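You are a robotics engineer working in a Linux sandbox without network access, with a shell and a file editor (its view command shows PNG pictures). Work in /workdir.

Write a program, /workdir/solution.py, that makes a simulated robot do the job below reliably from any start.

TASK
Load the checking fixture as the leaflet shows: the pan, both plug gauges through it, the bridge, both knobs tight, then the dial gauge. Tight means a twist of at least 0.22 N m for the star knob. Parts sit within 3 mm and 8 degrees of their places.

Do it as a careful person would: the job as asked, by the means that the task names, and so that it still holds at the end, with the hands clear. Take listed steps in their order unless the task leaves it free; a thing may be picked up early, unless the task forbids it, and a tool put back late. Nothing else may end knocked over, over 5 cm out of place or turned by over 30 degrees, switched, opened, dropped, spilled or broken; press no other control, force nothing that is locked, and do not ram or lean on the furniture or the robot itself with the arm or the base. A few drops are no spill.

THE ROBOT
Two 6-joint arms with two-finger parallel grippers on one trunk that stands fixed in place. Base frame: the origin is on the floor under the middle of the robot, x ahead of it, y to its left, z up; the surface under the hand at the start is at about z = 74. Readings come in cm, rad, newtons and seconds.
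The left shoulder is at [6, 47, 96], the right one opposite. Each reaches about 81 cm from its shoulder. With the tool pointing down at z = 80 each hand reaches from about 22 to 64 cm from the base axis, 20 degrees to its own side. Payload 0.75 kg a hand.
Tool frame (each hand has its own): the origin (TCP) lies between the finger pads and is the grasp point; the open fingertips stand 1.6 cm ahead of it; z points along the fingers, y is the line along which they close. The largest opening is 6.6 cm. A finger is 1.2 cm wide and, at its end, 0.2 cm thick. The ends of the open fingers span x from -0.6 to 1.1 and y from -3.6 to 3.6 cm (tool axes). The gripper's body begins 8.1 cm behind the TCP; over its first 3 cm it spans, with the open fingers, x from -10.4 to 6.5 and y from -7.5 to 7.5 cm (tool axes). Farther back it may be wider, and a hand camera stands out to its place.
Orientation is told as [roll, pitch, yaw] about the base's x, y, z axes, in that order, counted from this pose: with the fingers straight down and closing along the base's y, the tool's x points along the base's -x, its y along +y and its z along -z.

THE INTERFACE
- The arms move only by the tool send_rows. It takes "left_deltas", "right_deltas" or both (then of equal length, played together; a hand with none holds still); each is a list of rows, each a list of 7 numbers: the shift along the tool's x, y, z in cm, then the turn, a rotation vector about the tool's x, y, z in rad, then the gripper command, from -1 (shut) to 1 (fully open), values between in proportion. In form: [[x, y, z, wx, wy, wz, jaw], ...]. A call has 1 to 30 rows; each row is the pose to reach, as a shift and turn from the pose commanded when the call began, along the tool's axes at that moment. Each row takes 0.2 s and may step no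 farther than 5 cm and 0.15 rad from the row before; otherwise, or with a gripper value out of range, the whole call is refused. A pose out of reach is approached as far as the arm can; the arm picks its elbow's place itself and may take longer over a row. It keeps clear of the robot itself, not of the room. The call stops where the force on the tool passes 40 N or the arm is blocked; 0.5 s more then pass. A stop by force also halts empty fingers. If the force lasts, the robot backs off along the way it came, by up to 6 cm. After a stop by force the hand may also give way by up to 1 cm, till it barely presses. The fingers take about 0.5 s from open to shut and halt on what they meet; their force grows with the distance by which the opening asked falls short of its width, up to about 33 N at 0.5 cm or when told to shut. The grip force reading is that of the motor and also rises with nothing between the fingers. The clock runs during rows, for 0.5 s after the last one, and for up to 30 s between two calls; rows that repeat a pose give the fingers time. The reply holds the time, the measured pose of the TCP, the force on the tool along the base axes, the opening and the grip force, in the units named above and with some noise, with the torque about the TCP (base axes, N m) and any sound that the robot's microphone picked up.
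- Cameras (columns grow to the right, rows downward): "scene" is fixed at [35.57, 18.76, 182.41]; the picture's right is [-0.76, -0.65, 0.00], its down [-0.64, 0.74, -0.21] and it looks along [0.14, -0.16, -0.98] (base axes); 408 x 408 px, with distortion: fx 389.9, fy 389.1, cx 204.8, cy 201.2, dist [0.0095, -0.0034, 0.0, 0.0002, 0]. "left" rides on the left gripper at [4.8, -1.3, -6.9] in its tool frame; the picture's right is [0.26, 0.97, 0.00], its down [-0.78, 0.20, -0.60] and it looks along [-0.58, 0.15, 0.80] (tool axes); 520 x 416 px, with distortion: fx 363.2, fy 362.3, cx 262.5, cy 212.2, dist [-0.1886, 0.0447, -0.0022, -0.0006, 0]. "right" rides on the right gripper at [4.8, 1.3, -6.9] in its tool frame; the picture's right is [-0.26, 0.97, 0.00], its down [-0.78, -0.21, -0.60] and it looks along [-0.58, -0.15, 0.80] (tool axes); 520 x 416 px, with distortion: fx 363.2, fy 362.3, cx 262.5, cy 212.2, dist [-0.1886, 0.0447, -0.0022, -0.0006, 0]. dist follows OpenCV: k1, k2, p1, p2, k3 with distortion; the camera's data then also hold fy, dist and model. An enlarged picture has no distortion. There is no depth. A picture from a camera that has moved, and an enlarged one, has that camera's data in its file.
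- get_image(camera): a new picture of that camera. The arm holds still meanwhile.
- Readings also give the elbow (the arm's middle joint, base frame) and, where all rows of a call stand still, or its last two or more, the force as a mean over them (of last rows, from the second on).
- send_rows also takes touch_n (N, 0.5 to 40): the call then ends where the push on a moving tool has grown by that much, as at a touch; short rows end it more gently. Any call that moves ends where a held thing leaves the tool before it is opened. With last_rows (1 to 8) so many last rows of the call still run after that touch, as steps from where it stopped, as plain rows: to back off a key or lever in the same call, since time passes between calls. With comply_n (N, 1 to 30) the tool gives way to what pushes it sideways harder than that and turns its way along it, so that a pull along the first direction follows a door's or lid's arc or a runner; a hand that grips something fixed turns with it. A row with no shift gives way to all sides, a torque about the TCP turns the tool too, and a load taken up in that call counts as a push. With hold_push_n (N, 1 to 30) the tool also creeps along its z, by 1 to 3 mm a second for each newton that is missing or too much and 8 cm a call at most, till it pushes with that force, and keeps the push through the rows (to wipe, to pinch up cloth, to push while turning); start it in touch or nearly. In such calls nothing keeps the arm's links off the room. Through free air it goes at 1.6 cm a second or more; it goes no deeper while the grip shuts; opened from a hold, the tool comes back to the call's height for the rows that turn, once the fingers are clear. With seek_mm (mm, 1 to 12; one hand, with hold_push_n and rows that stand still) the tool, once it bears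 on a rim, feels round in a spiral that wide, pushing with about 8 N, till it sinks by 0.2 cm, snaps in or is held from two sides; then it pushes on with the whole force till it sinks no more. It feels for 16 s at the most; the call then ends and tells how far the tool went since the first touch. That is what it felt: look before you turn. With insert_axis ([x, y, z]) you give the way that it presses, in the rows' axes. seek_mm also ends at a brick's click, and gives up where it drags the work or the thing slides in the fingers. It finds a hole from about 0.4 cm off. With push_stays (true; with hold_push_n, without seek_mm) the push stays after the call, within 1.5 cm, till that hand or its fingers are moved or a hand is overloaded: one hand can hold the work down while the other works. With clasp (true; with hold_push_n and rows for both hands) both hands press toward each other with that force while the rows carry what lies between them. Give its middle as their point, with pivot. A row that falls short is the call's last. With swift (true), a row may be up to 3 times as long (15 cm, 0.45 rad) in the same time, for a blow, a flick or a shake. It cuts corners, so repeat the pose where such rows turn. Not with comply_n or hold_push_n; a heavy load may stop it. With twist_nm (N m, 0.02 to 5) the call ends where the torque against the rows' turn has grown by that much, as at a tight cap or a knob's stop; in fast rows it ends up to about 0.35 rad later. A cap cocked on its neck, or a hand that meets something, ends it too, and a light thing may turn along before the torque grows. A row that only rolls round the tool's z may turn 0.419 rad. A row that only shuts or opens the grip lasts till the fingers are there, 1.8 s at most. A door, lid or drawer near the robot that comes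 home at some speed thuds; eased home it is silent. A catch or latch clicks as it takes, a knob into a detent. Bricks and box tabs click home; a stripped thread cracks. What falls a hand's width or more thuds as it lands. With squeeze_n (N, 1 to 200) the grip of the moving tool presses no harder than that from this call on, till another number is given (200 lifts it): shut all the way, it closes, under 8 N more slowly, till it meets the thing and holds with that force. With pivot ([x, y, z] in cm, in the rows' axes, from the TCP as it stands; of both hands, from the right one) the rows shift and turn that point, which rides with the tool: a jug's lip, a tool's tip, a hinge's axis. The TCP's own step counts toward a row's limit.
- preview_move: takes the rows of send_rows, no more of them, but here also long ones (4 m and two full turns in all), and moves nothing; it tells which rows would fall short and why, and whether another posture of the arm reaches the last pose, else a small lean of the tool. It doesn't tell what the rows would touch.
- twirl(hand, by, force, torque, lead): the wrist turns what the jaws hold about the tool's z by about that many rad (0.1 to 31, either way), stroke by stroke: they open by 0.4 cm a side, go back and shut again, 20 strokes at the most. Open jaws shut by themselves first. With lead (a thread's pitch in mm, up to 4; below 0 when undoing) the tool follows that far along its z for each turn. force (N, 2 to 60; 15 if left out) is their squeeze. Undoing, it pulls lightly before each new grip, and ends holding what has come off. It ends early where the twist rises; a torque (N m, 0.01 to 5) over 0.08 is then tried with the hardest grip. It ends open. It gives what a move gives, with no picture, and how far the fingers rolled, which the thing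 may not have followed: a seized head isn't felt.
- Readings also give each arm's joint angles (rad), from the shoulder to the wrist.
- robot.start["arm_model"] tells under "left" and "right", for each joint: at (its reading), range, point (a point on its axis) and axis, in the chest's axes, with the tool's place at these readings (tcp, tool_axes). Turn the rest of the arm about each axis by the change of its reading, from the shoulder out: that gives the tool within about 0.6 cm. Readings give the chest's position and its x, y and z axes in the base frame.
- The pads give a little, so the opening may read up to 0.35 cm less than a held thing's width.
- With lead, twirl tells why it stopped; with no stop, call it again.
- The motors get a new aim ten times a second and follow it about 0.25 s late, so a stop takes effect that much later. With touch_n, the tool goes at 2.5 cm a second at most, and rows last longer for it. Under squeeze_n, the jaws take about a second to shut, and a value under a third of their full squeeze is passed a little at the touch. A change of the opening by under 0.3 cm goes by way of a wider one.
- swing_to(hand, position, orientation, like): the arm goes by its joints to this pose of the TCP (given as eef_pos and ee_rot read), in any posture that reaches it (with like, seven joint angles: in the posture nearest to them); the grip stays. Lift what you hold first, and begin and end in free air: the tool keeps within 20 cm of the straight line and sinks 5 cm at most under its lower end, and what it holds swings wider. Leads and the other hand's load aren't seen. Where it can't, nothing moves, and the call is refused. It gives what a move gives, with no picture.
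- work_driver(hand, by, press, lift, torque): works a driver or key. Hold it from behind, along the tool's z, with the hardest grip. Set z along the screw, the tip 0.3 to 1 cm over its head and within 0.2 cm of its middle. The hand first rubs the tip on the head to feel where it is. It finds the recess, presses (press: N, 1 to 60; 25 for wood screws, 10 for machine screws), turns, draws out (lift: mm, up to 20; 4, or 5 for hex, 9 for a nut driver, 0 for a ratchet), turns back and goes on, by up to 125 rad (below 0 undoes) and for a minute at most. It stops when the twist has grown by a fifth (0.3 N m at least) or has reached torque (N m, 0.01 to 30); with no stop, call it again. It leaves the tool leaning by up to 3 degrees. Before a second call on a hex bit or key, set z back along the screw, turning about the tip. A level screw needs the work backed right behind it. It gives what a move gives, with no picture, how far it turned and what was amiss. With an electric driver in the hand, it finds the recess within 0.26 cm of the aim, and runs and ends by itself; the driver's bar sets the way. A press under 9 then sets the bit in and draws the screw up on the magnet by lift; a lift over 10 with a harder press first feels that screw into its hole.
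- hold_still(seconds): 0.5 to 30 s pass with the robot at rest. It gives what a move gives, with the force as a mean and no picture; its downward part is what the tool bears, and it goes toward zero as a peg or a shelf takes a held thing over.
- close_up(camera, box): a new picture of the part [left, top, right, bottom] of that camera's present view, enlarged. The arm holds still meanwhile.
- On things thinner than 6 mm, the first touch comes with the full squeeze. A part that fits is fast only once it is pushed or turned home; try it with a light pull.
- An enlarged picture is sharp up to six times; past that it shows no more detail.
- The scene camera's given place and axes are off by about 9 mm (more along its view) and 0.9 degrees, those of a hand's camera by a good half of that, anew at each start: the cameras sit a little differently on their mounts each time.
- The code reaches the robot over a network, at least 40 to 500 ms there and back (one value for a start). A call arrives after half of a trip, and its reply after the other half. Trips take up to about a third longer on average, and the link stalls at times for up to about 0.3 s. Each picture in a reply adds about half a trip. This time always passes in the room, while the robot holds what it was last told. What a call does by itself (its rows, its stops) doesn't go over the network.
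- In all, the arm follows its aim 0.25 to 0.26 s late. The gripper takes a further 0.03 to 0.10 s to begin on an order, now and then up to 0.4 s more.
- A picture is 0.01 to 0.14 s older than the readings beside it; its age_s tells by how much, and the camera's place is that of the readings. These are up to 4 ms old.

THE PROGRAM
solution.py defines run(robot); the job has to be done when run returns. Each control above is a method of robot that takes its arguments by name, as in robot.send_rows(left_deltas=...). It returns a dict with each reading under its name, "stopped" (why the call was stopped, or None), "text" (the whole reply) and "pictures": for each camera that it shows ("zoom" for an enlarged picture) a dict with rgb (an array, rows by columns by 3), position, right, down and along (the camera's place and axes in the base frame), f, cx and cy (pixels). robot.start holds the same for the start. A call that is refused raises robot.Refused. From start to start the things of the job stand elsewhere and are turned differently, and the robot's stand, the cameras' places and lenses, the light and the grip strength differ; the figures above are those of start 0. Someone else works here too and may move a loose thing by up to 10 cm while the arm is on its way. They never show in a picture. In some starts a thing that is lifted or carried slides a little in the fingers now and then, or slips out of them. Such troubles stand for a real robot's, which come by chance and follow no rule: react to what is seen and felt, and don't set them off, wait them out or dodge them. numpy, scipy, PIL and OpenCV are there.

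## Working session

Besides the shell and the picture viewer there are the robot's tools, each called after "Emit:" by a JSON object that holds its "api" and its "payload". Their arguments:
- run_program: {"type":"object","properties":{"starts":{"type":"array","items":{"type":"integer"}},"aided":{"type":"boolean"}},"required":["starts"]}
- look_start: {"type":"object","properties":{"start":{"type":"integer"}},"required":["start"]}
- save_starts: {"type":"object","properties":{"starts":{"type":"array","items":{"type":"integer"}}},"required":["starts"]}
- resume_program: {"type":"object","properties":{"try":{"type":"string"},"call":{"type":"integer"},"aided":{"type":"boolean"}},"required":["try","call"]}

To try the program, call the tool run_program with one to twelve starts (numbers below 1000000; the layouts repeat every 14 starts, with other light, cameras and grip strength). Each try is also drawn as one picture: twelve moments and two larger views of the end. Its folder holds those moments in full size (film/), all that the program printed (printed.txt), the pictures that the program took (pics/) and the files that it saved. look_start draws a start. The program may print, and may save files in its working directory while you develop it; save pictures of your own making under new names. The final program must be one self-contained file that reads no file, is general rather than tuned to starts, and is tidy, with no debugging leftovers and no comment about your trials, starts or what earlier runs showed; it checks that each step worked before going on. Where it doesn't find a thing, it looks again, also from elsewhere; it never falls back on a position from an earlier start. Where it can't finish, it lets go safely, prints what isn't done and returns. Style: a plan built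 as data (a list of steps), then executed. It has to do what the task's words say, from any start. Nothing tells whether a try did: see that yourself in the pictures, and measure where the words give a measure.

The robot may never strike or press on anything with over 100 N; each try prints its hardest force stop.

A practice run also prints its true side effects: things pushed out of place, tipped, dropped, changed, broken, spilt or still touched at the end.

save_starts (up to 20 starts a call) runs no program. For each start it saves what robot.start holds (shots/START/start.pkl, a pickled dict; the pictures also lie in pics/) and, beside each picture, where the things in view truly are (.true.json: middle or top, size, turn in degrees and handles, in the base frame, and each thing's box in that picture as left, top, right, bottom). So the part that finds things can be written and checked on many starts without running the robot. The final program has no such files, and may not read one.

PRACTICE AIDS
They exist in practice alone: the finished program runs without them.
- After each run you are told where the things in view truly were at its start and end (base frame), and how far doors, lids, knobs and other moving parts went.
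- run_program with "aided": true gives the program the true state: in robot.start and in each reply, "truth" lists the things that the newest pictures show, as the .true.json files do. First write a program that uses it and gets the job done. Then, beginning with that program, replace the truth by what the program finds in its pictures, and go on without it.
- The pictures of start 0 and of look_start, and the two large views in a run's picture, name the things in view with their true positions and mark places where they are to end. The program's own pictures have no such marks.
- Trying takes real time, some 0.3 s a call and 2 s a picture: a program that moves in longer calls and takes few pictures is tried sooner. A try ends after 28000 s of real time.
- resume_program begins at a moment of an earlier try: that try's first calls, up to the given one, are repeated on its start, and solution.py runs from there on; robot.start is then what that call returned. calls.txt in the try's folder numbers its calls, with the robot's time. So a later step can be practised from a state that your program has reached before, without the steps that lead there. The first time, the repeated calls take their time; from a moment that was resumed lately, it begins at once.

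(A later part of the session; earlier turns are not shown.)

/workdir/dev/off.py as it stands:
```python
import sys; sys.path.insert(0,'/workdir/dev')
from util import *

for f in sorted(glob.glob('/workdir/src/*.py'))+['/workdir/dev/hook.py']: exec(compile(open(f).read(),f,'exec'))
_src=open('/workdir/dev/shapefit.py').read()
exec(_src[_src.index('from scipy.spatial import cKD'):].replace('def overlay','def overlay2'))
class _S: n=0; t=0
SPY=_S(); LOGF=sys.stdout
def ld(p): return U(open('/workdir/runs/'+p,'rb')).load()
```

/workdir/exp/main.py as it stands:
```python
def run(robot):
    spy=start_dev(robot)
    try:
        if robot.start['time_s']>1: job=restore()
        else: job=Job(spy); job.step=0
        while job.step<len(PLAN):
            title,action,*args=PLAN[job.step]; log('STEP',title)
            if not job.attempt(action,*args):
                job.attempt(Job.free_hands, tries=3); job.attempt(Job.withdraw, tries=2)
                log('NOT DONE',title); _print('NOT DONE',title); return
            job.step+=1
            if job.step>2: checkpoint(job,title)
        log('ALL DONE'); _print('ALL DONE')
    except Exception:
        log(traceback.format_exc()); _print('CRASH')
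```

```bash
cd /workdir/dev; OMP_NUM_THREADS=1 python3 tw.py 014_start14 014_start2 | cut -c1-420 | head -48; cd ..; for s in 18 21 14 9 5 2 25 13; do echo == $s; grep "PRINT\|  ! " runs/014_start$s/log.txt | grep -v "isn't down" | cut -c1-140 | head -12; done
```

```text
===== 014_start14
[405 705s] STEP run the left knob down
[405 705s] stroke left 300 [0. 0. 1.] lean [7. 7. 7.]
    0:1 300:8 0:-2 | 0:-0 299:5 0:-9 | 0:-5 299:7 0:-7 | 0:0 299:4 0:-6 | 0:-2 299:8 0:-6 | 0:-3 299:3 0:-11 | 0:-6 215:6 0:-10 | 
[460 820s] sits left knob True [-0.08 -0.41  0.42]
[461 823s] STEP put the right knob on its stud
[507 903s] sits right knob True [ 0.14 -0.08 -0.02]
[508 906s] STEP tighten the right knob
[508 906s] stroke right 100 [0.41 0.   0.91] lean [28.16 30.   28.26]
    0:-0 131:11 0:13 | 0:-1 130:21 0:9 | 0:-3 130:21 0:3 | 0:-6 130:17 0:3 | 0:-4 129:23 0:2 | 0:-8 130:19 0:4 | 0:-1 131:16 0:2 | 0:1 132:10 0:7 | 0:-8 130:11 0:4 | 0:-3 130:17 0:5 | 0:-2 131:17 0:4 | 0:-5 131:17 0:14 | 0:-2 131:12 0:9 | 0:-1 131:24 0:2 | 0:1 130:23 0:2 | 0:-0 132:16 0:2 | 0:-4 130:15 0:5 | 0:-4 131:20 0:11 | 0:-6 130:17 0:5 | 0:-3 132:13 0:-2 | 0:-8 27:-3 28:-3 30:7 26:16 20:19 0:3 | 0:-6 27:1 28:3
[801 1494s] PRINT Trying again: the right knob isn't down on the bridge yet
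[801 1494s] stroke right 100 [0.41 0.   0.91] lean [28.16 30.   28.26]
    0:-3 26:31 28:30(w2.8) 19:8(w1.9) 
[809 1514s]   ! send_rows stopped in row 3 (right hand): the force on the tool passed its limit at 43 N (the readings are from aft
    0:7(w1.6) | 
[821 1535s] PRINT Trying again: the right knob isn't down on the bridge yet
[821 1535s] stroke right 100 [0.41 0.   0.91] lean [28.16 30.   28.26]
    0:-2 26:22 28:31(w3.0) 32:26(w2.9) 25:72(w2.8) 13:4(w2.2) 
[832 1561s]   ! send_rows stopped in row 3 (right hand): the force on the tool passed its limit at 40 N (the readings are from aft
    1:0(w2.2) | 
[844 1580s] PRINT Trying again: the star knob isn't where it was
[844 1580s] stroke right 100 [0.41 0.   0.91] lean [28.16 30.   28.26]
    0:1 26:32 28:38(w2.8) 16:17(w1.9) 
[853 1603s]   ! send_rows stopped in row 3 (right hand): the force on the tool passed its limit at 56 N (the readings are from aft
    0:17(w1.8) | 
[865 1624s] PRINT Trying again: the right knob isn't down on the bridge yet
[865 1624s] stroke right 100 [0.41 0.   0.91] lean [28.16 30.   28.26]
    0:6 26:6 27:38 31:23 27:23 21:17(w2.7) 1:21(w2.5) | 0:1 27:4 27:21 30:24 27:19 20:23(w2.8) 0:14(w2.7) | 0:-1 26:31 28:31 30:43 0:1 | 
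[904 1703s] sits right knob True [-0.36  0.29 -0.96]
[905 1708s] STEP tighten the left knob
[905 1708s] stroke left 300 [0. 0. 1.] lean [7. 7. 7.]
    0:-3 23:40 25:45 25:42 0:-5 | 
[924 1749s] sits left knob True [ 0.26 -0.19  0.31]
[925 1754s] STEP try the right knob again
[925 1754s] stroke right 100 [0.41 0.   0.91] lean [28.16 30.   28.26]
    0:-1 26:35 28:36 31:26 27:26 20:25(w2.8) 1:16(w2.6) | 0:2 26:6 28:24 30:33 27:31 20:31(w2.7) 0:18(w2.6) | 
[957 1818s] sits right knob True [-0.06 -0.01 -0.47]
[958 1821s] STEP stand the dial gauge in the bridge
    
===== 014_start2
[370 549s] STEP run the left knob down
[370 549s] stroke left 110 [0.28 0.   0.96] lean [20.22 21.96 19.85]
    0:-1 127:16 0:-0 | 0:-2 127:10 0:-5 | 0:-5 128:10 0:-10 | 0:-2 128:11 0:-3 | 0:-7 127:15 0:-2 | 0:-4 128:9 0:-5 | 0:1 128:12 0:-5 | 0:-4 128:14 0:-4 | 0:-3 128:12 0:1 | 0:1 129:6 0:1 | 0:-12 128:8 0:-4 | 0:-2 128:9 0:-4 | 0:-2 128:16 0:5 | 0:2 128:2 0:-7 | 0:-5 128:7 0:-4 | 0:-3 128:14 0:-0 | 0:-5 128:14 0:-0 | 0:-3 129:5 0:-1 | 0:-5 40:6 0:-14 | 
[521 847s] sits left knob True [-0.06 -0.23  0.56]
[522 850s] STEP put the right knob on its stud
[602 953s] sits right knob True [ 0.28  0.02 -0.12]
[603 954s] STEP tighten the right knob
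[603 954s] stroke right 290 [0. 0. 1.] lean [0. 0. 0.]
== 18
[87 184s]   ! send_rows None ['right hand out of reach, approached as far as the arm can: row 1 (row 1: joint 2 at its end (1 is at the shou
[92 190s] PRINT Trying again: the fingers didn't get hold of the star knob
[676 1099s]   ! send_rows stopped in row 4 (right hand): the held thing left the tool; the commanded pose is now the measured one []
[696 1131s]   ! send_rows stopped in row 1 (right hand): the held thing left the tool; the commanded pose is now the measured one []
[736 1186s]   ! send_rows stopped in row 4 (right hand): the held thing left the tool; the commanded pose is now the measured one []
[774 1243s]   ! send_rows stopped in row 4 (right hand): the held thing left the tool; the commanded pose is now the measured one []
[795 1277s]   ! send_rows stopped in row 4 (right hand): the force on the tool passed its limit at 54 N (the readings are from after the sto
[849 1362s]   ! send_rows stopped in row 1 (right hand): the held thing left the tool; the commanded pose is now the measured one []
[883 1413s]   ! send_rows stopped in row 6 (right hand): the force on the tool passed its limit at 47 N (the readings are from after the sto
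== 21
[124 228s] PRINT Trying again: the bridge was hemmed in
[136 275s] PRINT Trying again: the bridge was hemmed in
[553 946s] PRINT Trying again: the star knob isn't where it was
[590 1027s] PRINT Trying again: there is no way on with the star knob as it is held
[591 1029s] PRINT Trying again: there is no way on with the star knob as it is held
[592 1030s] PRINT Trying again: there is no way on with the star knob as it is held
[593 1030s] PRINT Trying again: there is no way on with the star knob as it is held
[594 1031s] PRINT Trying again: there is no way on with the star knob as it is held
[595 1032s] PRINT Trying again: there is no way on with the star knob as it is held
[596 1033s] PRINT Trying again: there is no way on with the star knob as it is held
[597 1034s] PRINT Trying again: there is no way on with the star knob as it is held
[598 1035s] PRINT Trying again: there is no way on with the star knob as it is held
== 14
[809 1514s]   ! send_rows stopped in row 3 (right hand): the force on the tool passed its limit at 43 N (the readings are from after the sto
[832 1561s]   ! send_rows stopped in row 3 (right hand): the force on the tool passed its limit at 40 N (the readings are from after the sto
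[844 1580s] PRINT Trying again: the star knob isn't where it was
[853 1603s]   ! send_rows stopped in row 3 (right hand): the force on the tool passed its limit at 56 N (the readings are from after the sto
== 9
[84 147s] PRINT Trying again: the pan has moved
[90 155s] PRINT Trying again: the pan isn't where it was
[328 476s] PRINT Trying again: the fingers didn't get hold of the star knob
[627 959s] PRINT Trying again: the dial gauge isn't where it was
== 5
[122 216s] PRINT Trying again: the bridge was hemmed in
[130 229s] PRINT Trying again: there is no way to take the bridge
[134 237s] PRINT Trying again: there is no way to take the bridge
[138 245s] PRINT Trying again: there is no way to take the bridge
[142 254s] PRINT Trying again: there is no way to take the bridge
[146 263s] PRINT Trying again: there is no way to take the bridge
[150 272s] PRINT Trying again: there is no way to take the bridge
[154 282s] PRINT Trying again: there is no way to take the bridge
== 2
[692 1097s]   ! send_rows stopped in row 1 (right hand): the held thing left the tool; the commanded pose is now the measured one []
[844 1334s]   ! send_rows stopped in row 3 (left hand): the force on the tool passed its limit at 40 N (the readings are from after the stop
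[865 1375s]   ! send_rows stopped in row 3 (left hand): the force on the tool passed its limit at 40 N (the readings are from after the stop
[866 1377s]   ! send_rows stopped in row 1 (left hand): the held thing left the tool; the commanded pose is now the measured one []
[895 1428s]   ! send_rows stopped in row 3 (left hand): the held thing left the tool; the commanded pose is now the measured one []
[896 1429s]   ! send_rows stopped in row 1 (left hand): the held thing left the tool; the commanded pose is now the measured one []
[929 1484s]   ! send_rows stopped in row 4 (left hand): the force on the tool passed its limit at 40 N (the readings are from after the stop
[949 1519s]   ! send_rows stopped in row 4 (left hand): the force on the tool passed its limit at 40 N (the readings are from after the stop
[1087 1736s]   ! send_rows stopped in row 1 (left hand): the held thing left the tool; the commanded pose is now the measured one []
[1113 1781s]   ! send_rows stopped in row 3 (left hand): the force on the tool passed its limit at 40 N (the readings are from after the sto
== 25
== 13
```

```bash
cd /workdir; awk -F'[[ ]' '$2>=540 && $2<=591' runs/014_start21/log.txt | cut -c1-250; awk -F'[[ ]' '$2>=66 && $2<=140' runs/014_start18/log.txt | grep -v "route [pbdr]\|route sq" | cut -c1-330;  awk -F'[[ ]' '$2>=305 && $2<=345' runs/014_start9/log.txt | cut -c1-200
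```

```text
[540 928s] settle 0 [-1.11  0.09 -0.2 ]
[553 946s] fail inspect star k [54.59  9.22 82.25] tilt 5.2 0.044017143445102505
[553 946s] PRINT Trying again: the star knob isn't where it was
[553 946s] stroke left 300 [0. 0. 1.] lean [5. 5. 5.]
[557 963s] settle 1 [-0.63  0.5   0.38]
[570 981s] inspect left star k [54.63  9.36 82.13] tilt 0.5 moved [ 0.04  0.13 -0.04] low 7.13 score 0.50
[570 981s] sits left knob True [ 0.28  0.04 -0.42]
[571 984s] CHECKPOINT run the left knob down
[571 984s] STEP put the right knob on its stud
[571 984s] route star k 4.9 r@s29(43,-37) lean43 a120 o1.8 c1.8 > r@49(59,-51) lean35 a120 o1.8 c0.5 > r@49(58,-52) lean55 a30 o1.8 c0.6 > r@0(55,-13) lean30 a30 o1.8 c0.3
[577 1001s] inspect right star k [ 43.16 -37.31  74.97] tilt 178.5 moved [ 0.02  0.01 -0.29] low -0.05 score 0.53
[577 1001s] route star k 5.5 r@s35(43,-38) lean34 a140 o1.2 c2.0 > r@50(59,-51) lean55 a140 o1.8 c1.0 > r@50(59,-52) lean55 a30 o1.8 c0.5 > r@0(55,-13) lean30 a30 o1.8 c0.3
[584 1022s] settle 1 [-0.46 -0.15  0.65]
[590 1027s] gauge S star k [ 43.19 -37.3   79.35] tilt 178.5 score 0.49 change [-0.23 -0.06  0.25]mm [-4.05  2.15  7.32]deg
[590 1027s] picked star knob width 3.22 of 3.3
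[590 1027s] route star k inf 
[590 1027s] PRINT Trying again: there is no way on with the star knob as it is held
[591 1029s] route star k inf 
[591 1029s] PRINT Trying again: there is no way on with the star knob as it is held
[69 139s] CHECKPOINT calibrate the right arm
[69 139s] STEP get all parts within reach
[69 139s] route star k inf 
[69 139s] route star k 1.3 r@s0(64,-34) lean10 a10 o1.8 c0.0 > r@1(31,0) lean10 a10 o1.8 c0.0 > l@1(31,0) lean10 a10 o1.8 c0.0 > l@0(54,9) lean10 a10 o1.8 c0.0
[69 139s] route star k inf 
[69 139s] route star k 6.5 r@s33(64,-2) lean43 a70 o1.8 c3.5 > r@50(59,-53) lean15 a70 o1.8 c0.5 > r@50(59,-53) lean55 a30 o1.8 c0.5 > r@0(54,-12) lean30 a30 o1.8 c0.3
[69 139s] route star k 6.5 r@s33(64,-2) lean43 a70 o1.8 c3.5 > r@50(59,-53) lean15 a70 o1.8 c0.5 > r@50(59,-53) lean55 a30 o1.8 c0.5 > r@0(54,-12) lean30 a30 o1.8 c0.3
[76 161s] inspect right star k [64.08 -1.26 75.08] tilt 44.8 moved [ 0.05 -0.01 -0.22] low -0.22 score 0.40
[76 161s] route star k 6.6 r@s35(64,-2) lean40 a80 o1.8 c3.6 > r@50(59,-53) lean5 a80 o1.8 c0.5 > r@50(59,-53) lean55 a30 o1.8 c0.5 > r@0(54,-12) lean30 a30 o1.8 c0.3
[87 184s]   ! send_rows None ['right hand out of reach, approached as far as the arm can: row 1 (row 1: joint 2 at its end (1 is at the shoulder); short by 0.5 cm and 0.0 rad)']
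[89 186s] settle 6 [ 3.4   3.   12.75]
[92 190s] PRINT Trying again: the fingers didn't get hold of the star knob
[92 190s] route star k inf 
[92 190s] route star k 1.3 r@s0(64,-34) lean10 a10 o1.8 c0.0 > r@1(31,0) lean10 a10 o1.8 c0.0 > l@1(31,0) lean10 a10 o1.8 c0.0 > l@0(54,9) lean10 a10 o1.8 c0.0
[92 190s] route star k inf 
[92 190s] route star k 6.6 r@s35(64,-2) lean40 a80 o1.8 c3.6 > r@50(59,-53) lean5 a80 o1.8 c0.5 > r@50(59,-53) lean55 a30 o1.8 c0.5 > r@0(54,-12) lean30 a30 o1.8 c0.3
[92 190s] route star k 6.6 r@s35(64,-2) lean40 a80 o1.8 c3.6 > r@50(59,-53) lean5 a80 o1.8 c0.5 > r@50(59,-53) lean55 a30 o1.8 c0.5 > r@0(54,-12) lean30 a30 o1.8 c0.3
[98 205s] inspect right star k [64.02 -1.35 75.16] tilt 45.3 moved [-0.06 -0.08  0.08] low -0.14 score 0.42
[98 205s] route star k 6.6 r@s35(64,-2) lean40 a80 o1.8 c3.6 > r@50(59,-53) lean5 a80 o1.8 c0.5 > r@50(59,-53) lean55 a30 o1.8 c0.5 > r@0(54,-12) lean30 a30 o1.8 c0.3
[110 226s] settle 6 [-2.11 -1.27 -0.56]
[116 231s] gauge S star k [63.9  -2.11 78.84] tilt 42.0 score 0.67 change [-2.26  0.06  0.19]mm [ 0.93 -0.93  0.19]deg
[116 231s] picked star knob width 3.2 of 3.3
[116 231s] route star k 2.5 r@50(59,-52) lean7 a78 o1.8 c0.0 > r@50(59,-53) lean55 a30 o1.8 c0.5 > r@0(54,-12) lean30 a30 o1.8 c0.3
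[120 240s] gauge S star k [ 57.96 -51.83  77.78] tilt 85.7 score 0.40 change [-0.05  0.03  0.1 ]mm [ 0.59  0.43 -0.13]deg
[120 240s] route star k 2.5 r@50(59,-52) lean6 a79 o1.8 c0.0 > r@50(59,-53) lean55 a30 o1.8 c0.5 > r@0(54,-12) lean30 a30 o1.8 c0.3
[123 246s] trim 1 calls; miss [-1.76 -0.03 -0.06] [ 0.58  0.06 -0.31] above 0.79
[127 250s] press 4 calls; above -0.26 off [-1.2  0.1 -2.6] [ 0.64 -0.15 -0.77] F [-4.3, 1.2, 3.6]
[131 255s] CHECKPOINT get all parts within reach
[131 255s] STEP seat the pan
[137 265s] inspect left pan [46.32 23.34 75.4 ] tilt 0.0 moved [ 0.03 -0.11 -0.  ] low -0.00 score 0.59
[305 436s] located bridge [51.51  0.3  80.53] tilt 0.1 in fixture [-0.06  0.05  5.92] moved [-0.02  0.03 -0.08] score 0.46
[305 436s] sits bridge True [-0.63  0.49 -0.56]
[306 437s] CHECKPOINT lay the bridge over the studs
[306 437s] STEP put the left knob on its stud
[306 437s] route star k 1.2 r@s0(46,-40) lean5 a40 o1.8 c0.4 > r@0(51,11) lean40 a40 o1.8 c0.8
[306 437s] route star k 0.8 l@s0(64,11) lean31 a30 o1.8 c0.5 > l@0(51,11) lean30 a30 o1.8 c0.3
[306 437s] route star k 0.8 l@s0(64,11) lean31 a30 o1.8 c0.5 > l@0(51,11) lean30 a30 o1.8 c0.3
[312 449s] inspect left star k [64.07 11.13 74.96] tilt 1.5 moved [-0.06 -0.   -0.05] low -0.05 score 0.48
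[312 449s] route star k 0.7 l@s0(64,11) lean29 a30 o1.8 c0.5 > l@0(51,11) lean30 a30 o1.8 c0.3
[325 472s] settle 6 [ 1.19 -0.01 10.04]
[328 476s] PRINT Trying again: the fingers didn't get hold of the star knob
[328 476s] route star k 1.2 r@s0(46,-40) lean5 a40 o1.8 c0.4 > r@0(51,11) lean40 a40 o1.8 c0.8
[328 476s] route star k 0.7 l@s0(64,11) lean29 a30 o1.8 c0.5 > l@0(51,11) lean30 a30 o1.8 c0.3
[328 476s] route star k 0.7 l@s0(64,11) lean29 a30 o1.8 c0.5 > l@0(51,11) lean30 a30 o1.8 c0.3
[334 487s] inspect left star k [64.1  11.1  74.89] tilt 0.8 moved [ 0.02 -0.03 -0.06] low -0.11 score 0.45
[334 487s] route star k 0.8 l@s0(64,11) lean29 a30 o1.8 c0.5 > l@0(51,11) lean30 a30 o1.8 c0.3
[345 507s] settle 4 [0.36 0.02 1.24]
```

```bash
cd /workdir && ls && wc -l src/*.py dev/hook.py exp/main.py && cat b.sh && cat src/a_base.py src/b_solids.py src/c_things.py
```

```text
__pycache__
b.sh
dev
exp
pics
runs
shots
solution.py
src
start0
   142 src/a_base.py
   177 src/b_solids.py
   137 src/c_things.py
   206 src/d_vision.py
   115 src/e_find.py
   238 src/f_arm.py
   234 src/g_cell.py
   181 src/h_plan.py
   269 src/i_work.py
   242 src/j_job.py
   224 dev/hook.py
    15 exp/main.py
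  2180 total
#!/bin/bash
# dev build: b.sh [main]
cd /workdir; cat src/*.py dev/hook.py ${1:-exp/main.py} > solution.py; python3 -m py_compile solution.py && OMP_NUM_THREADS=1 python3 -c "import solution"
from itertools import product

import numpy as np
import cv2
from scipy.spatial import ConvexHull
from scipy.spatial.transform import Rotation
from scipy import ndimage

# ---------------------------------------------------------------- geometry (cm, rad)
EX, EY, EZ = np.eye(3)
HANDS = ("left", "right")


def unit(v):
    v = np.asarray(v, float)
    return v / (np.linalg.norm(v, axis=-1, keepdims=True) + 1e-12)


def rot(v):
    return cv2.Rodrigues(np.asarray(v, float).reshape(3, 1))[0]


def rotvec(m):
    v = np.array([m[2, 1] - m[1, 2], m[0, 2] - m[2, 0], m[1, 0] - m[0, 1]]) / 2
    s, c = np.sqrt(v @ v), (m[0, 0] + m[1, 1] + m[2, 2] - 1) / 2
    if c < -0.99:
        return Rotation.from_matrix(m).as_rotvec()
    return v * (np.arctan2(s, c) / s if s > 1e-9 else 1.0)


def pose(r=None, p=(0, 0, 0)):
    t = np.eye(4)
    if r is not None:
        t[:3, :3] = r
    t[:3, 3] = p
    return t


def inv(t):
    return pose(t[:3, :3].T, -t[:3, :3].T @ t[:3, 3])


def twist(t):
    return np.concatenate([t[:3, 3], rotvec(t[:3, :3])])


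def apply(t, pts):
    return np.asarray(pts, float) @ t[:3, :3].T + t[:3, 3]


def shifted(t, d):
    return pose(t[:3, :3], t[:3, 3] + d)


def turned(t, w, about):
    r = rot(w)
    return pose(r @ t[:3, :3], about + r @ (t[:3, 3] - about))


def wrap(a, period=2 * np.pi):
    return (a + period / 2) % period - period / 2


def angle(a, b):
    return float(np.arccos(np.clip(unit(a) @ unit(b), -1, 1)))


def frame(z, y):
    """Axes with the given z and a y as near as may be to the given one."""
    z = unit(z)
    y = unit(y - z * (y @ z))
    return np.column_stack([np.cross(y, z), y, z])


def gap(a, b):
    """Distance and angle between two poses."""
    c = (np.trace(a[:3, :3].T @ b[:3, :3]) - 1) / 2
    return float(np.linalg.norm(a[:3, 3] - b[:3, 3])), float(np.arccos(np.clip(c, -1, 1)))


def between(a, b, s):
    w = rotvec(b[:3, :3] @ a[:3, :3].T)
    return pose(rot(w * s) @ a[:3, :3], a[:3, 3] * (1 - s) + b[:3, 3] * s)


class Chain:
    """Kinematics of one arm: waist, shoulder, elbow and a ball wrist."""
    JOINTS = [0, 1, 3, 4, 5, 6]
    TOOL = np.array([[0.0, 0, 1], [0, 1, 0], [-1, 0, 0]])
    upper, crank, fore, hand, longest = 30.585, 0.196, 30.0, 19.974, 60.15

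    def __init__(self, model, chest):
        self.sign = np.sign(model["axis"][0][2])
        self.shoulder = np.array(model["point"][1]) + np.round(chest, 1)
        self.low, self.high = np.array(model["range"], float)[self.JOINTS].T

    def links(self, q):
        """Tool pose, and a point and the axis of each joint."""
        s = self.sign
        r0 = rot(EZ * s * q[0])
        a = q[1] + self.crank
        elbow = self.shoulder + r0 @ np.array([np.sin(a), 0, np.cos(a)]) * self.upper
        r2 = r0 @ rot(EY * (q[1] + q[2] - np.pi / 2))
        wrist = elbow + r2[:, 0] * self.fore
        r3 = r2 @ rot(EX * s * q[3])
        r4 = r3 @ rot(EY * q[4])
        r5 = r4 @ rot(EX * s * q[5])
        tool = pose(r5 @ self.TOOL, wrist + r4[:, 0] * self.hand)
        points = np.array([self.shoulder, self.shoulder, elbow, wrist, wrist, wrist])
        axes = np.array([EZ * s, r0[:, 1], r0[:, 1], r2[:, 0] * s, r3[:, 1], r4[:, 0] * s])
        return tool, points, axes

    def forward(self, q):
        return self.links(q)[0]

    def stretch(self, t):
        """From the shoulder to the wrist, for one tool pose or many."""
        return t[..., :3, 3] - t[..., :3, 2] * self.hand - self.shoulder

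    def inverse(self, t):
        """Joint angles with the elbow up and the wrist bent down; a wrist out of reach is drawn in."""
        w = self.stretch(t)
        d = np.clip(np.linalg.norm(w, axis=-1), 12.0, self.longest)
        heading, line = np.arctan2(w[..., 1], w[..., 0]), np.arccos(np.clip(w[..., 2] / d, -1, 1))
        a = line - np.arccos((self.upper ** 2 + d * d - self.fore ** 2) / (2 * self.upper * d))
        b = line + np.arccos((self.fore ** 2 + d * d - self.upper ** 2) / (2 * self.fore * d))
        x = np.stack([np.sin(b) * np.cos(heading), np.sin(b) * np.sin(heading), np.cos(b)], -1)
        y = np.stack([-np.sin(heading), np.cos(heading), 0 * b], -1)
        m = np.stack([x, y, np.cross(x, y)], -2) @ t[..., :3, :3] @ self.TOOL.T
        return np.stack([self.sign * heading, a - self.crank, b - a + self.crank,
                         self.sign * np.arctan2(m[..., 1, 0], -m[..., 2, 0]), np.arccos(np.clip(m[..., 0, 0], -1, 1)),
                         self.sign * np.arctan2(m[..., 0, 1], m[..., 0, 2])], -1)


def read_pose(reply, hand):
    r = Rotation.from_euler("xyz", reply[hand + "_ee_rot"]).as_matrix() @ np.diag([-1.0, 1, -1])
    return pose(r, reply[hand + "_eef_pos"])


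def camera_pose(picture):
    u, _, vt = np.linalg.svd(np.column_stack([picture["right"], picture["down"], picture["along"]]))
    return pose(u @ vt, picture["position"])


# ---------------------------------------------------------------- solid models
MATERIALS = ["table", "steel", "rim", "white", "black", "finger", "hole", "any",
             "blue", "green", "yellow", "orange", "wood", "brass"]
MAT = {name: i for i, name in enumerate(MATERIALS)}


def lathe(material, profile, at=(0, 0)):
    """Cones along z through the (radius, z) points of a profile."""
    return [(material, np.array([*at, z0, z1, r0, r1], float))
            for (r0, z0), (r1, z1) in zip(profile, profile[1:]) if z1 > z0]


def slab(material, profile, at=(0, 0)):
    """Rectangular pieces along z through the (half x, half y, z) points of a profile."""
    return [(material, np.array([[at[0] + i * x, at[1] + j * y, z] for x, y, z in pair
                                 for i in (-1, 1) for j in (-1, 1)], float))
            for pair in zip(profile, profile[1:])]


def disc(material, radius, z, at=(0, 0), layer=1):
    return lathe(material, [(radius, z), (radius, z + 0.003 * layer)], at)


def patch(material, half, z, at=(0, 0), layer=1):
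    return slab(material, [(half, half, z), (half, half, z + 0.003 * layer)], at)


class Shape:
    """A union of convex pieces (cones and polyhedra) with points along their edges."""

    def __init__(self, pieces, step=0.25):
        self.step = step
        cones = [(m, p) for m, p in pieces if p.ndim == 1]
        hulls = [(m, p) for m, p in pieces if p.ndim == 2]
        self.cones = np.array([p for _, p in cones]).reshape(-1, 6)
        self.material = np.array([MAT[m] for m, _ in cones + hulls])
        planes, edges = [], {}
        for x, y, z0, z1, r0, r1 in self.cones:
            for r, z in ((r0, z0), (r1, z1))[int(z1 - z0 < 0.02):]:
                a = np.linspace(0, 2 * np.pi, max(10, int(2 * np.pi * r / step)), endpoint=False)
                out = np.column_stack([np.cos(a), np.sin(a), 0 * a])
                edges[x, y, z, r] = ([x, y, z] + r * out, np.cross(EZ, out))
        for _, corners in hulls:
            faces = np.unique(ConvexHull(corners).equations.round(5), axis=0)
            planes.append(faces)
            on = np.abs(corners @ faces[:, :3].T + faces[:, 3]) < 1e-3
            if np.ptp(corners[:, 2]) < 0.02:
                on[corners[:, 2] < corners[:, 2].max()] = False
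            for i, j in zip(*np.nonzero(np.triu(on.astype(int) @ on.T >= 2, 1))):
                a, b = corners[i], corners[j]
                length = np.linalg.norm(b - a)
                n = int(round(min(length / step, 8 + length / step / 3)))
                if n:
                    s = (np.arange(n)[:, None] + 0.5) / n
                    edges[tuple((a + b).round(3))] = (a + s * (b - a), np.tile((b - a) / length, (n, 1)))
        most = max([len(p) for p in planes], default=1)
        self.planes = np.array([np.vstack([p, p[[0] * (most - len(p))]]) for p in planes]).reshape(-1, most, 4)
        self.points = np.vstack([p for p, _ in edges.values()])
        self.tangents = np.vstack([t for _, t in edges.values()])
        self.centre, self.half = (self.points.min(0) + self.points.max(0)) / 2, np.ptp(self.points, axis=0) / 2
        self.radius = np.linalg.norm(self.points - self.centre, axis=1).max() + step
        counts = np.round((self.cones[:, 3] - self.cones[:, 2]) / step).astype(int)
        self.flanks = np.repeat(self.cones, counts, axis=0)
        self.along = np.concatenate([(np.arange(n) + 0.5) / n for n in counts] + [[]])

    def outline(self, eye):
        """Edge points and their tangents, with the cones' flanks as seen from the eye."""
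        x, y, z0, z1, r0, r1 = self.flanks.T
        slope = (r1 - r0) / (z1 - z0)
        c = (r0 + slope * (eye[2] - z0)) / (np.hypot(eye[0] - x, eye[1] - y) + 1e-9)
        ok = np.abs(c) < 1
        r, z = r0 + (r1 - r0) * self.along, z0 + (z1 - z0) * self.along
        points, tangents = [self.points], [self.tangents]
        for side in (-1, 1):
            a = np.arctan2(eye[1] - y, eye[0] - x) + side * np.arccos(np.clip(c, -1, 1))
            points.append(np.column_stack([x + r * np.cos(a), y + r * np.sin(a), z])[ok])
            tangents.append(np.column_stack([slope * np.cos(a), slope * np.sin(a), 1 + 0 * a])[ok])
        return np.vstack(points), np.vstack(tangents)

    def cast(self, eye, rays):
        """Distance to the first hit of each ray (inf for none) and the material there."""
        hits = []
        with np.errstate(all="ignore"):
            if len(self.cones):
                x, y, z0, z1, r0, r1 = self.cones.T
                dx, dy, dz = (rays[:, i, None] + 1e-12 for i in range(3))
                ta, tb = (z0 - eye[2]) / dz, (z1 - eye[2]) / dz
                ta, tb = np.minimum(ta, tb), np.maximum(ta, tb)
                slope = (r1 - r0) / (z1 - z0)
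                ox, oy, r, dr = eye[0] - x, eye[1] - y, r0 + slope * (eye[2] - z0), slope * dz
                a, b, c = dx * dx + dy * dy - dr * dr, ox * dx + oy * dy - r * dr, ox * ox + oy * oy - r * r
                t = (-b - np.sqrt(b * b - a * c)) / a
                t = np.where((t >= ta) & (t <= tb), t, np.inf)
                hits.append(np.where((a * ta + 2 * b) * ta + c <= 0, ta, t))
            if len(self.planes):
                rate = self.planes[..., :3] @ rays.T + 1e-12
                t = -(self.planes[..., :3] @ eye + self.planes[..., 3])[..., None] / rate
                enter, leave = np.where(rate < 0, t, -np.inf).max(1), np.where(rate > 0, t, np.inf).min(1)
                hits.append(np.where(enter <= leave, enter, np.inf).T)
        hits = np.hstack(hits)
        hits[hits <= 0] = np.inf
        return hits.min(1), self.material[hits.argmin(1)]

    def distance(self, pts):
        """About how far points lie outside the shape (negative inside)."""
        out = np.full(len(pts), np.inf)
        if len(self.cones):
            x, y, z0, z1, r0, r1 = self.cones.T
            z = pts[:, 2:]
            side = np.hypot(pts[:, :1] - x, pts[:, 1:2] - y) - r0 - (r1 - r0) * np.clip((z - z0) / (z1 - z0), 0, 1)
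            end = np.maximum(z0 - z, z - z1)
            out = np.where((side > 0) & (end > 0), np.hypot(side, end), np.maximum(side, end)).min(1)
        if len(self.planes):
            out = np.minimum(out, (self.planes[..., :3] @ pts.T + self.planes[..., 3:]).max(1).min(0))
        return out


class Body:
    """A frame, perhaps with a shape, placed in the room or on another body."""

    def __init__(self, shape=None, local=None, parent=None):
        self.shape, self.parent = shape, parent
        self.local = np.eye(4) if local is None else local

    @property
    def pose(self):
        return self.local if self.parent is None else self.parent.pose @ self.local

    @property
    def middle(self):
        return apply(self.pose, self.shape.centre)

    @property
    def lowest(self):
        t = self.pose
        return (self.shape.points @ t[2, :3]).min() + t[2, 3]

    def lineage(self):
        return [self] + ([] if self.parent is None else self.parent.lineage())

    def attach(self, parent):
        t = self.pose
        self.parent, self.local = parent, t if parent is None else inv(parent.pose) @ t


def cast(bodies, eye, rays):
    """Distance, material and index of the body that each ray meets first (-1: none)."""
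    depth = np.full(len(rays), np.inf)
    material, which = np.zeros(len(rays), int), np.full(len(rays), -1)
    for k, body in enumerate(bodies):
        t = body.pose
        local_eye, local_rays = (eye - t[:3, 3]) @ t[:3, :3], rays @ t[:3, :3]
        to = body.shape.centre - local_eye
        near = np.nonzero(to @ to - (local_rays @ to) ** 2 < body.shape.radius ** 2)[0]
        if len(near):
            d, m = body.shape.cast(local_eye, local_rays[near])
            first = d < depth[near]
            depth[near[first]], material[near[first]], which[near[first]] = d[first], m[first], k
    return depth, material, which


def room_between(movers, obstacles, most=3.0):
    """The least distance between two sets of bodies, or most if it is more."""
    placed = [(b.shape, b.pose, b.middle) for b in obstacles]
    for mover in movers:
        t, middle = mover.pose, mover.middle
        for shape, other, other_middle in placed:
            if np.linalg.norm(middle - other_middle) - mover.shape.radius - shape.radius > most:
                continue
            relative = inv(other) @ t
            for solid, pts in ((shape, apply(relative, mover.shape.points)), (mover.shape, apply(inv(relative), shape.points))):
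                pts = pts[(np.abs(pts - solid.centre) - solid.half).max(1) < max(most, 0)]
                if len(pts):
                    most = min(most, solid.distance(pts).min())
    return most


# ---------------------------------------------------------------- the things of the job
TABLE, BENCH_HALF = 74.0, 65.0                      # the fixture is bolted to the middle of the bench
ROUND_AT, SQUARE_AT = (-2.8, 4.5), (2.8, -4.5)      # the bushes, and the holes in the pan
STUD_Y, BUSH_TOP, POST_TOP, STUD_TOP = 10.6, 3.18, 6.0, 8.6
PAN_FLOOR, BRIDGE_TOP = 0.2, 1.2
PAD = np.array([0.3, 0.0, 1.0])                     # middle of the fingertips' pads in the tool frame
SIDES = (-1, 1)


def square(profile):
    return [(r, r, z) for r, z in profile]


def block(material, x, y, z):
    return [(material, np.array([[a, b, c] for a in x for b in y for c in z], float))]


def fixture_pieces():
    top = 1.98
    pieces = slab("blue", [(8.14, 13.945, 0), (8.14, 13.945, top - 0.06), (8.08, 13.885, top)])
    pieces += lathe("green", [(1.27, top), (1.27, BUSH_TOP)], ROUND_AT) + disc("hole", 0.635, BUSH_TOP, ROUND_AT)
    pieces += slab("yellow", square([(1.29, top), (1.29, BUSH_TOP)]), SQUARE_AT)
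    pieces += patch("hole", 0.635, BUSH_TOP, SQUARE_AT)
    for i in SIDES:
        pieces += lathe("black", [(0.98, top), (0.98, POST_TOP)], (0, i * STUD_Y))
        pieces += lathe("steel", [(0.39, POST_TOP), (0.39, STUD_TOP - 0.2), (0.3, STUD_TOP)], (0, i * STUD_Y))
        pieces += lathe("steel", [(0.855, top), (0.855, BUSH_TOP)], (3.0 * i, 5.0 * i))
        for j in SIDES:
            pieces += lathe("any", [(0.43, top), (0.43, top + 0.1)], (6.805 * i, 12.505 * j))
            for at in ((5.57 * i, 4.8 * j), (2.6 * i, 8.07 * j)):
                pieces += lathe("steel", [(0.49, top), (0.49, 3.82), (0.17, 4.8)], at)
    return pieces


def rack_pieces():
    pieces = slab("wood", [(6.49, 9.475, 0), (6.49, 9.475, 1.6)])
    pieces += lathe("black", [(0.87, 1.6), (0.87, 5.6)], (3.0, -5.5)) + disc("hole", 0.5, 5.6, (3.0, -5.5))
    pieces += disc("hole", 0.66, 1.6, (-3.5, 6.47)) + patch("hole", 0.685, 1.6, (-3.5, 0.0))
    for y in (0.48, 6.48):
        pieces += lathe("steel", [(0.33, 1.6), (0.33, 2.2)], (3.0, y))
    for i in SIDES:
        for j in SIDES:
            pieces += lathe("any", [(0.43, 1.6), (0.43, 1.7)], (5.6 * i, 8.59 * j))
    return pieces


def pan_pieces():
    pieces = slab("steel", [(4.85, 7.35, 0), (4.85, 7.35, PAN_FLOOR)])
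    for i in SIDES:
        for x, y in (((4.85 * i, 5.0 * i), (-7.5, 7.5)), ((-5.0, 5.0), (7.35 * i, 7.5 * i))):
            pieces += block("any", x, y, (0, 2.797)) + block("rim", x, y, (2.797, 2.8))
    for layer, (material, r) in enumerate((("green", 1.185), ("steel", 0.865), ("any", 0.635)), 1):
        pieces += disc(material, r, PAN_FLOOR, ROUND_AT, layer)
    for layer, (material, r) in enumerate((("yellow", 1.145), ("steel", 0.835), ("any", 0.645)), 1):
        pieces += patch(material, r, PAN_FLOOR, SQUARE_AT, layer)
    return pieces


def bridge_pieces():
    pieces = slab("orange", [(1.295, 12.2, 0.015), (1.295, 12.2, BRIDGE_TOP - 0.015)])
    for y, r in ((-STUD_Y, 0.44), (0, 0.41), (STUD_Y, 0.44)):
        pieces += disc("hole", r, BRIDGE_TOP - 0.015, (0, y)) + disc("hole", r, 0.012, (0, y))
    return pieces


def knob_pieces():
    def grip(r):
        return [(r - 0.18, 0.8), (r, 0.96), (r, 1.86), (r - 0.1, 1.98)]
    pieces = lathe("brass", [(0.853, 0), (0.853, 0.8)]) + lathe("black", grip(1.537))
    pieces += disc("hole", 0.44, 1.98) + disc("hole", 0.44, -0.003)
    for a in np.arange(6) * np.pi / 3:
        pieces += lathe("black", grip(0.705), (0.995 * np.cos(a), 0.995 * np.sin(a)))
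    return pieces


def dial_pieces():
    stem = [(0.1, 0), (0.2, 0.18), (0.2, 1.8), (0.29, 1.8), (0.4, 1.9), (0.4, 3.78), (0.7, 3.78), (0.7, 4.38)]
    case = [(1.955, 4.38), (2.1, 4.525), (2.1, 5.865), (1.965, 6.0)]
    return lathe("steel", stem) + lathe("black", case) + disc("white", 1.914, 6.0)


def finger_pieces(side):
    """A finger as stacked sections (z, x from, x to, y from, y to), y counted from its tip's inner edge."""
    sections = [(1.583, -0.185, 0.818, 0.0, 0.175), (-3.0, -1.87, 1.72, 0.482, 2.23), (-3.7, -2.15, 1.85, 0.53, 2.5),
                (-4.6, -2.5, 2.62, 0.68, 2.65), (-5.2, -2.7, 2.73, 0.72, 2.72), (-7.3, -2.0, 2.3, 0.75, 2.75)]
    rings = [[[x, side * y, z] for x in (x0, x1) for y in (y0, y1)] for z, x0, x1, y0, y1 in sections]
    return [("finger", np.array(a + b)) for a, b in zip(rings, rings[1:])]


PIN = [(0.48, 0), (0.6, 0.12), (0.6, 1.2)]
FINGERS = {side: Shape(finger_pieces(side), 0.2) for side in SIDES}
PALM = Shape(block("any", (-2.1, 2.1), (-7.5, 7.5), (-10.2, -8.0)) + block("any", (-4.0, 3.6), (-3.6, 3.6), (-22, -8.5))
             + block("any", (-11.3, -4.0), (-2.6, 2.6), (-14.0, -9.3)) + block("any", (2.1, 5.2), (-1.8, 1.8), (-8.9, -7.9)), 1.0)
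LENS = Shape(block("any", (-1.5, 1.5), (-0.8, 0.8), (-2.1, -0.5)), 0.4)     # in the camera's frame
FOREARM = Shape(block("any", (-3.5, 3.5), (-4.5, 4.5), (-32, 2)), 1.5)
BENCH = Shape(block("any", (-30, 120), (-110, 110), (TABLE - 30, TABLE)), 60.0)
STAND = Shape(block("any", (-20, 19.5), (-66, 66), (TABLE, TABLE + 10)), 3.0)


def spins(count, span=2 * np.pi):
    return np.array([pose(rot(EZ * a)) for a in np.arange(count) * span / count])


def tilted(degrees):
    return pose(rot(EY * np.radians(degrees)))


def attitudes(tilts, count, span=2 * np.pi):
    """A part's axis at these tilts, pointing in count ways (fewer where it is steep)."""
    return [s @ tilted(tilt) for tilt in tilts for s in spins(max(1, round(count * np.sin(np.radians(tilt)))), span)]


class Kind:
    """A sort of thing: its shape, and what it takes to find it.

    cues are (paint, the point of the thing that it marks, its size); tries are the attitudes to search;
    grain is how many pixels to the cm that search needs, and leeway how far from its cue the thing may be."""

    def __init__(self, name, shape, cues, tries, grain, leeway, flat=False):
        self.name, self.shape, self.cues, self.tries = name, shape, cues, tries
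        self.grain, self.leeway, self.flat = grain, leeway, flat


FIXTURE = Kind("fixture", Shape(fixture_pieces(), 0.3), [("blue", (0, 0, 2), 7.0)], spins(60), 1.5, 4.0, True)
RACK = Kind("rack", Shape(rack_pieces(), 0.3), [("wood", (0, 0, 1.6), 5.0)], spins(48), 1.8, 4.0, True)
LEAFLET = Kind("leaflet", Shape([("white", np.array([[x, 21.1 * i, z] for x, z in ((0, 0), (15.3, 26.6), (20.5, 0)) for i in SIDES]))], 0.6),
               [("print", (7.6, 0, 13.3), 12.0)], pose(rot(-EZ * 0.5)) @ spins(12, 1.09), 1.0, 16.0, True)
PAN = Kind("pan", Shape(pan_pieces(), 0.25), [("odd", (0, 0, 1.4), 6.0), ("green", (*ROUND_AT, 0.2), 1.0), ("yellow", (*SQUARE_AT, 0.2), 1.0)], spins(48), 2.0, 3.5, True)
BRIDGE = Kind("bridge", Shape(bridge_pieces(), 0.2), [("orange", (0, 0, 0.6), 7.0)], spins(45, np.pi), 2.5, 4.0, True)
ROUND_PLUG = Kind("round plug gauge", Shape(lathe("steel", PIN) + lathe("green", [(0.83, 1.2), (0.892, 1.27), (0.892, 4.3), (0.8, 4.4)]), 0.2),
                  [("green", (0, 0, 2.8), 0.8)], attitudes((0, 45, 90, 135, 180), 16), 7.0, 0.9)
SQUARE_PLUG = Kind("square plug gauge", Shape(slab("steel", square(PIN)) + slab("yellow", square([(0.824, 1.2), (0.824, 4.33), (0.76, 4.4)])), 0.2),
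                   [("yellow", (0, 0, 2.8), 0.8)], attitudes((45, 90, 135), 16) + [s @ tilted(t) for t in (0, 180) for s in spins(5, np.pi / 2)], 7.0, 0.9)
KNOB = Kind("star knob", Shape(knob_pieces(), 0.2), [("odd", (0, 0, 1.4), 1.0)], attitudes((45, 90, 135), 12) + [s @ tilted(t) for t in (0, 180) for s in spins(3, np.pi / 3)], 7.0, 1.5)
DIAL = Kind("dial gauge", Shape(dial_pieces(), 0.2), [("odd", (0, 0, 5.0), 1.0)], attitudes((0, 22, 45, 67, 90, 180), 20), 5.5, 2.4)
```

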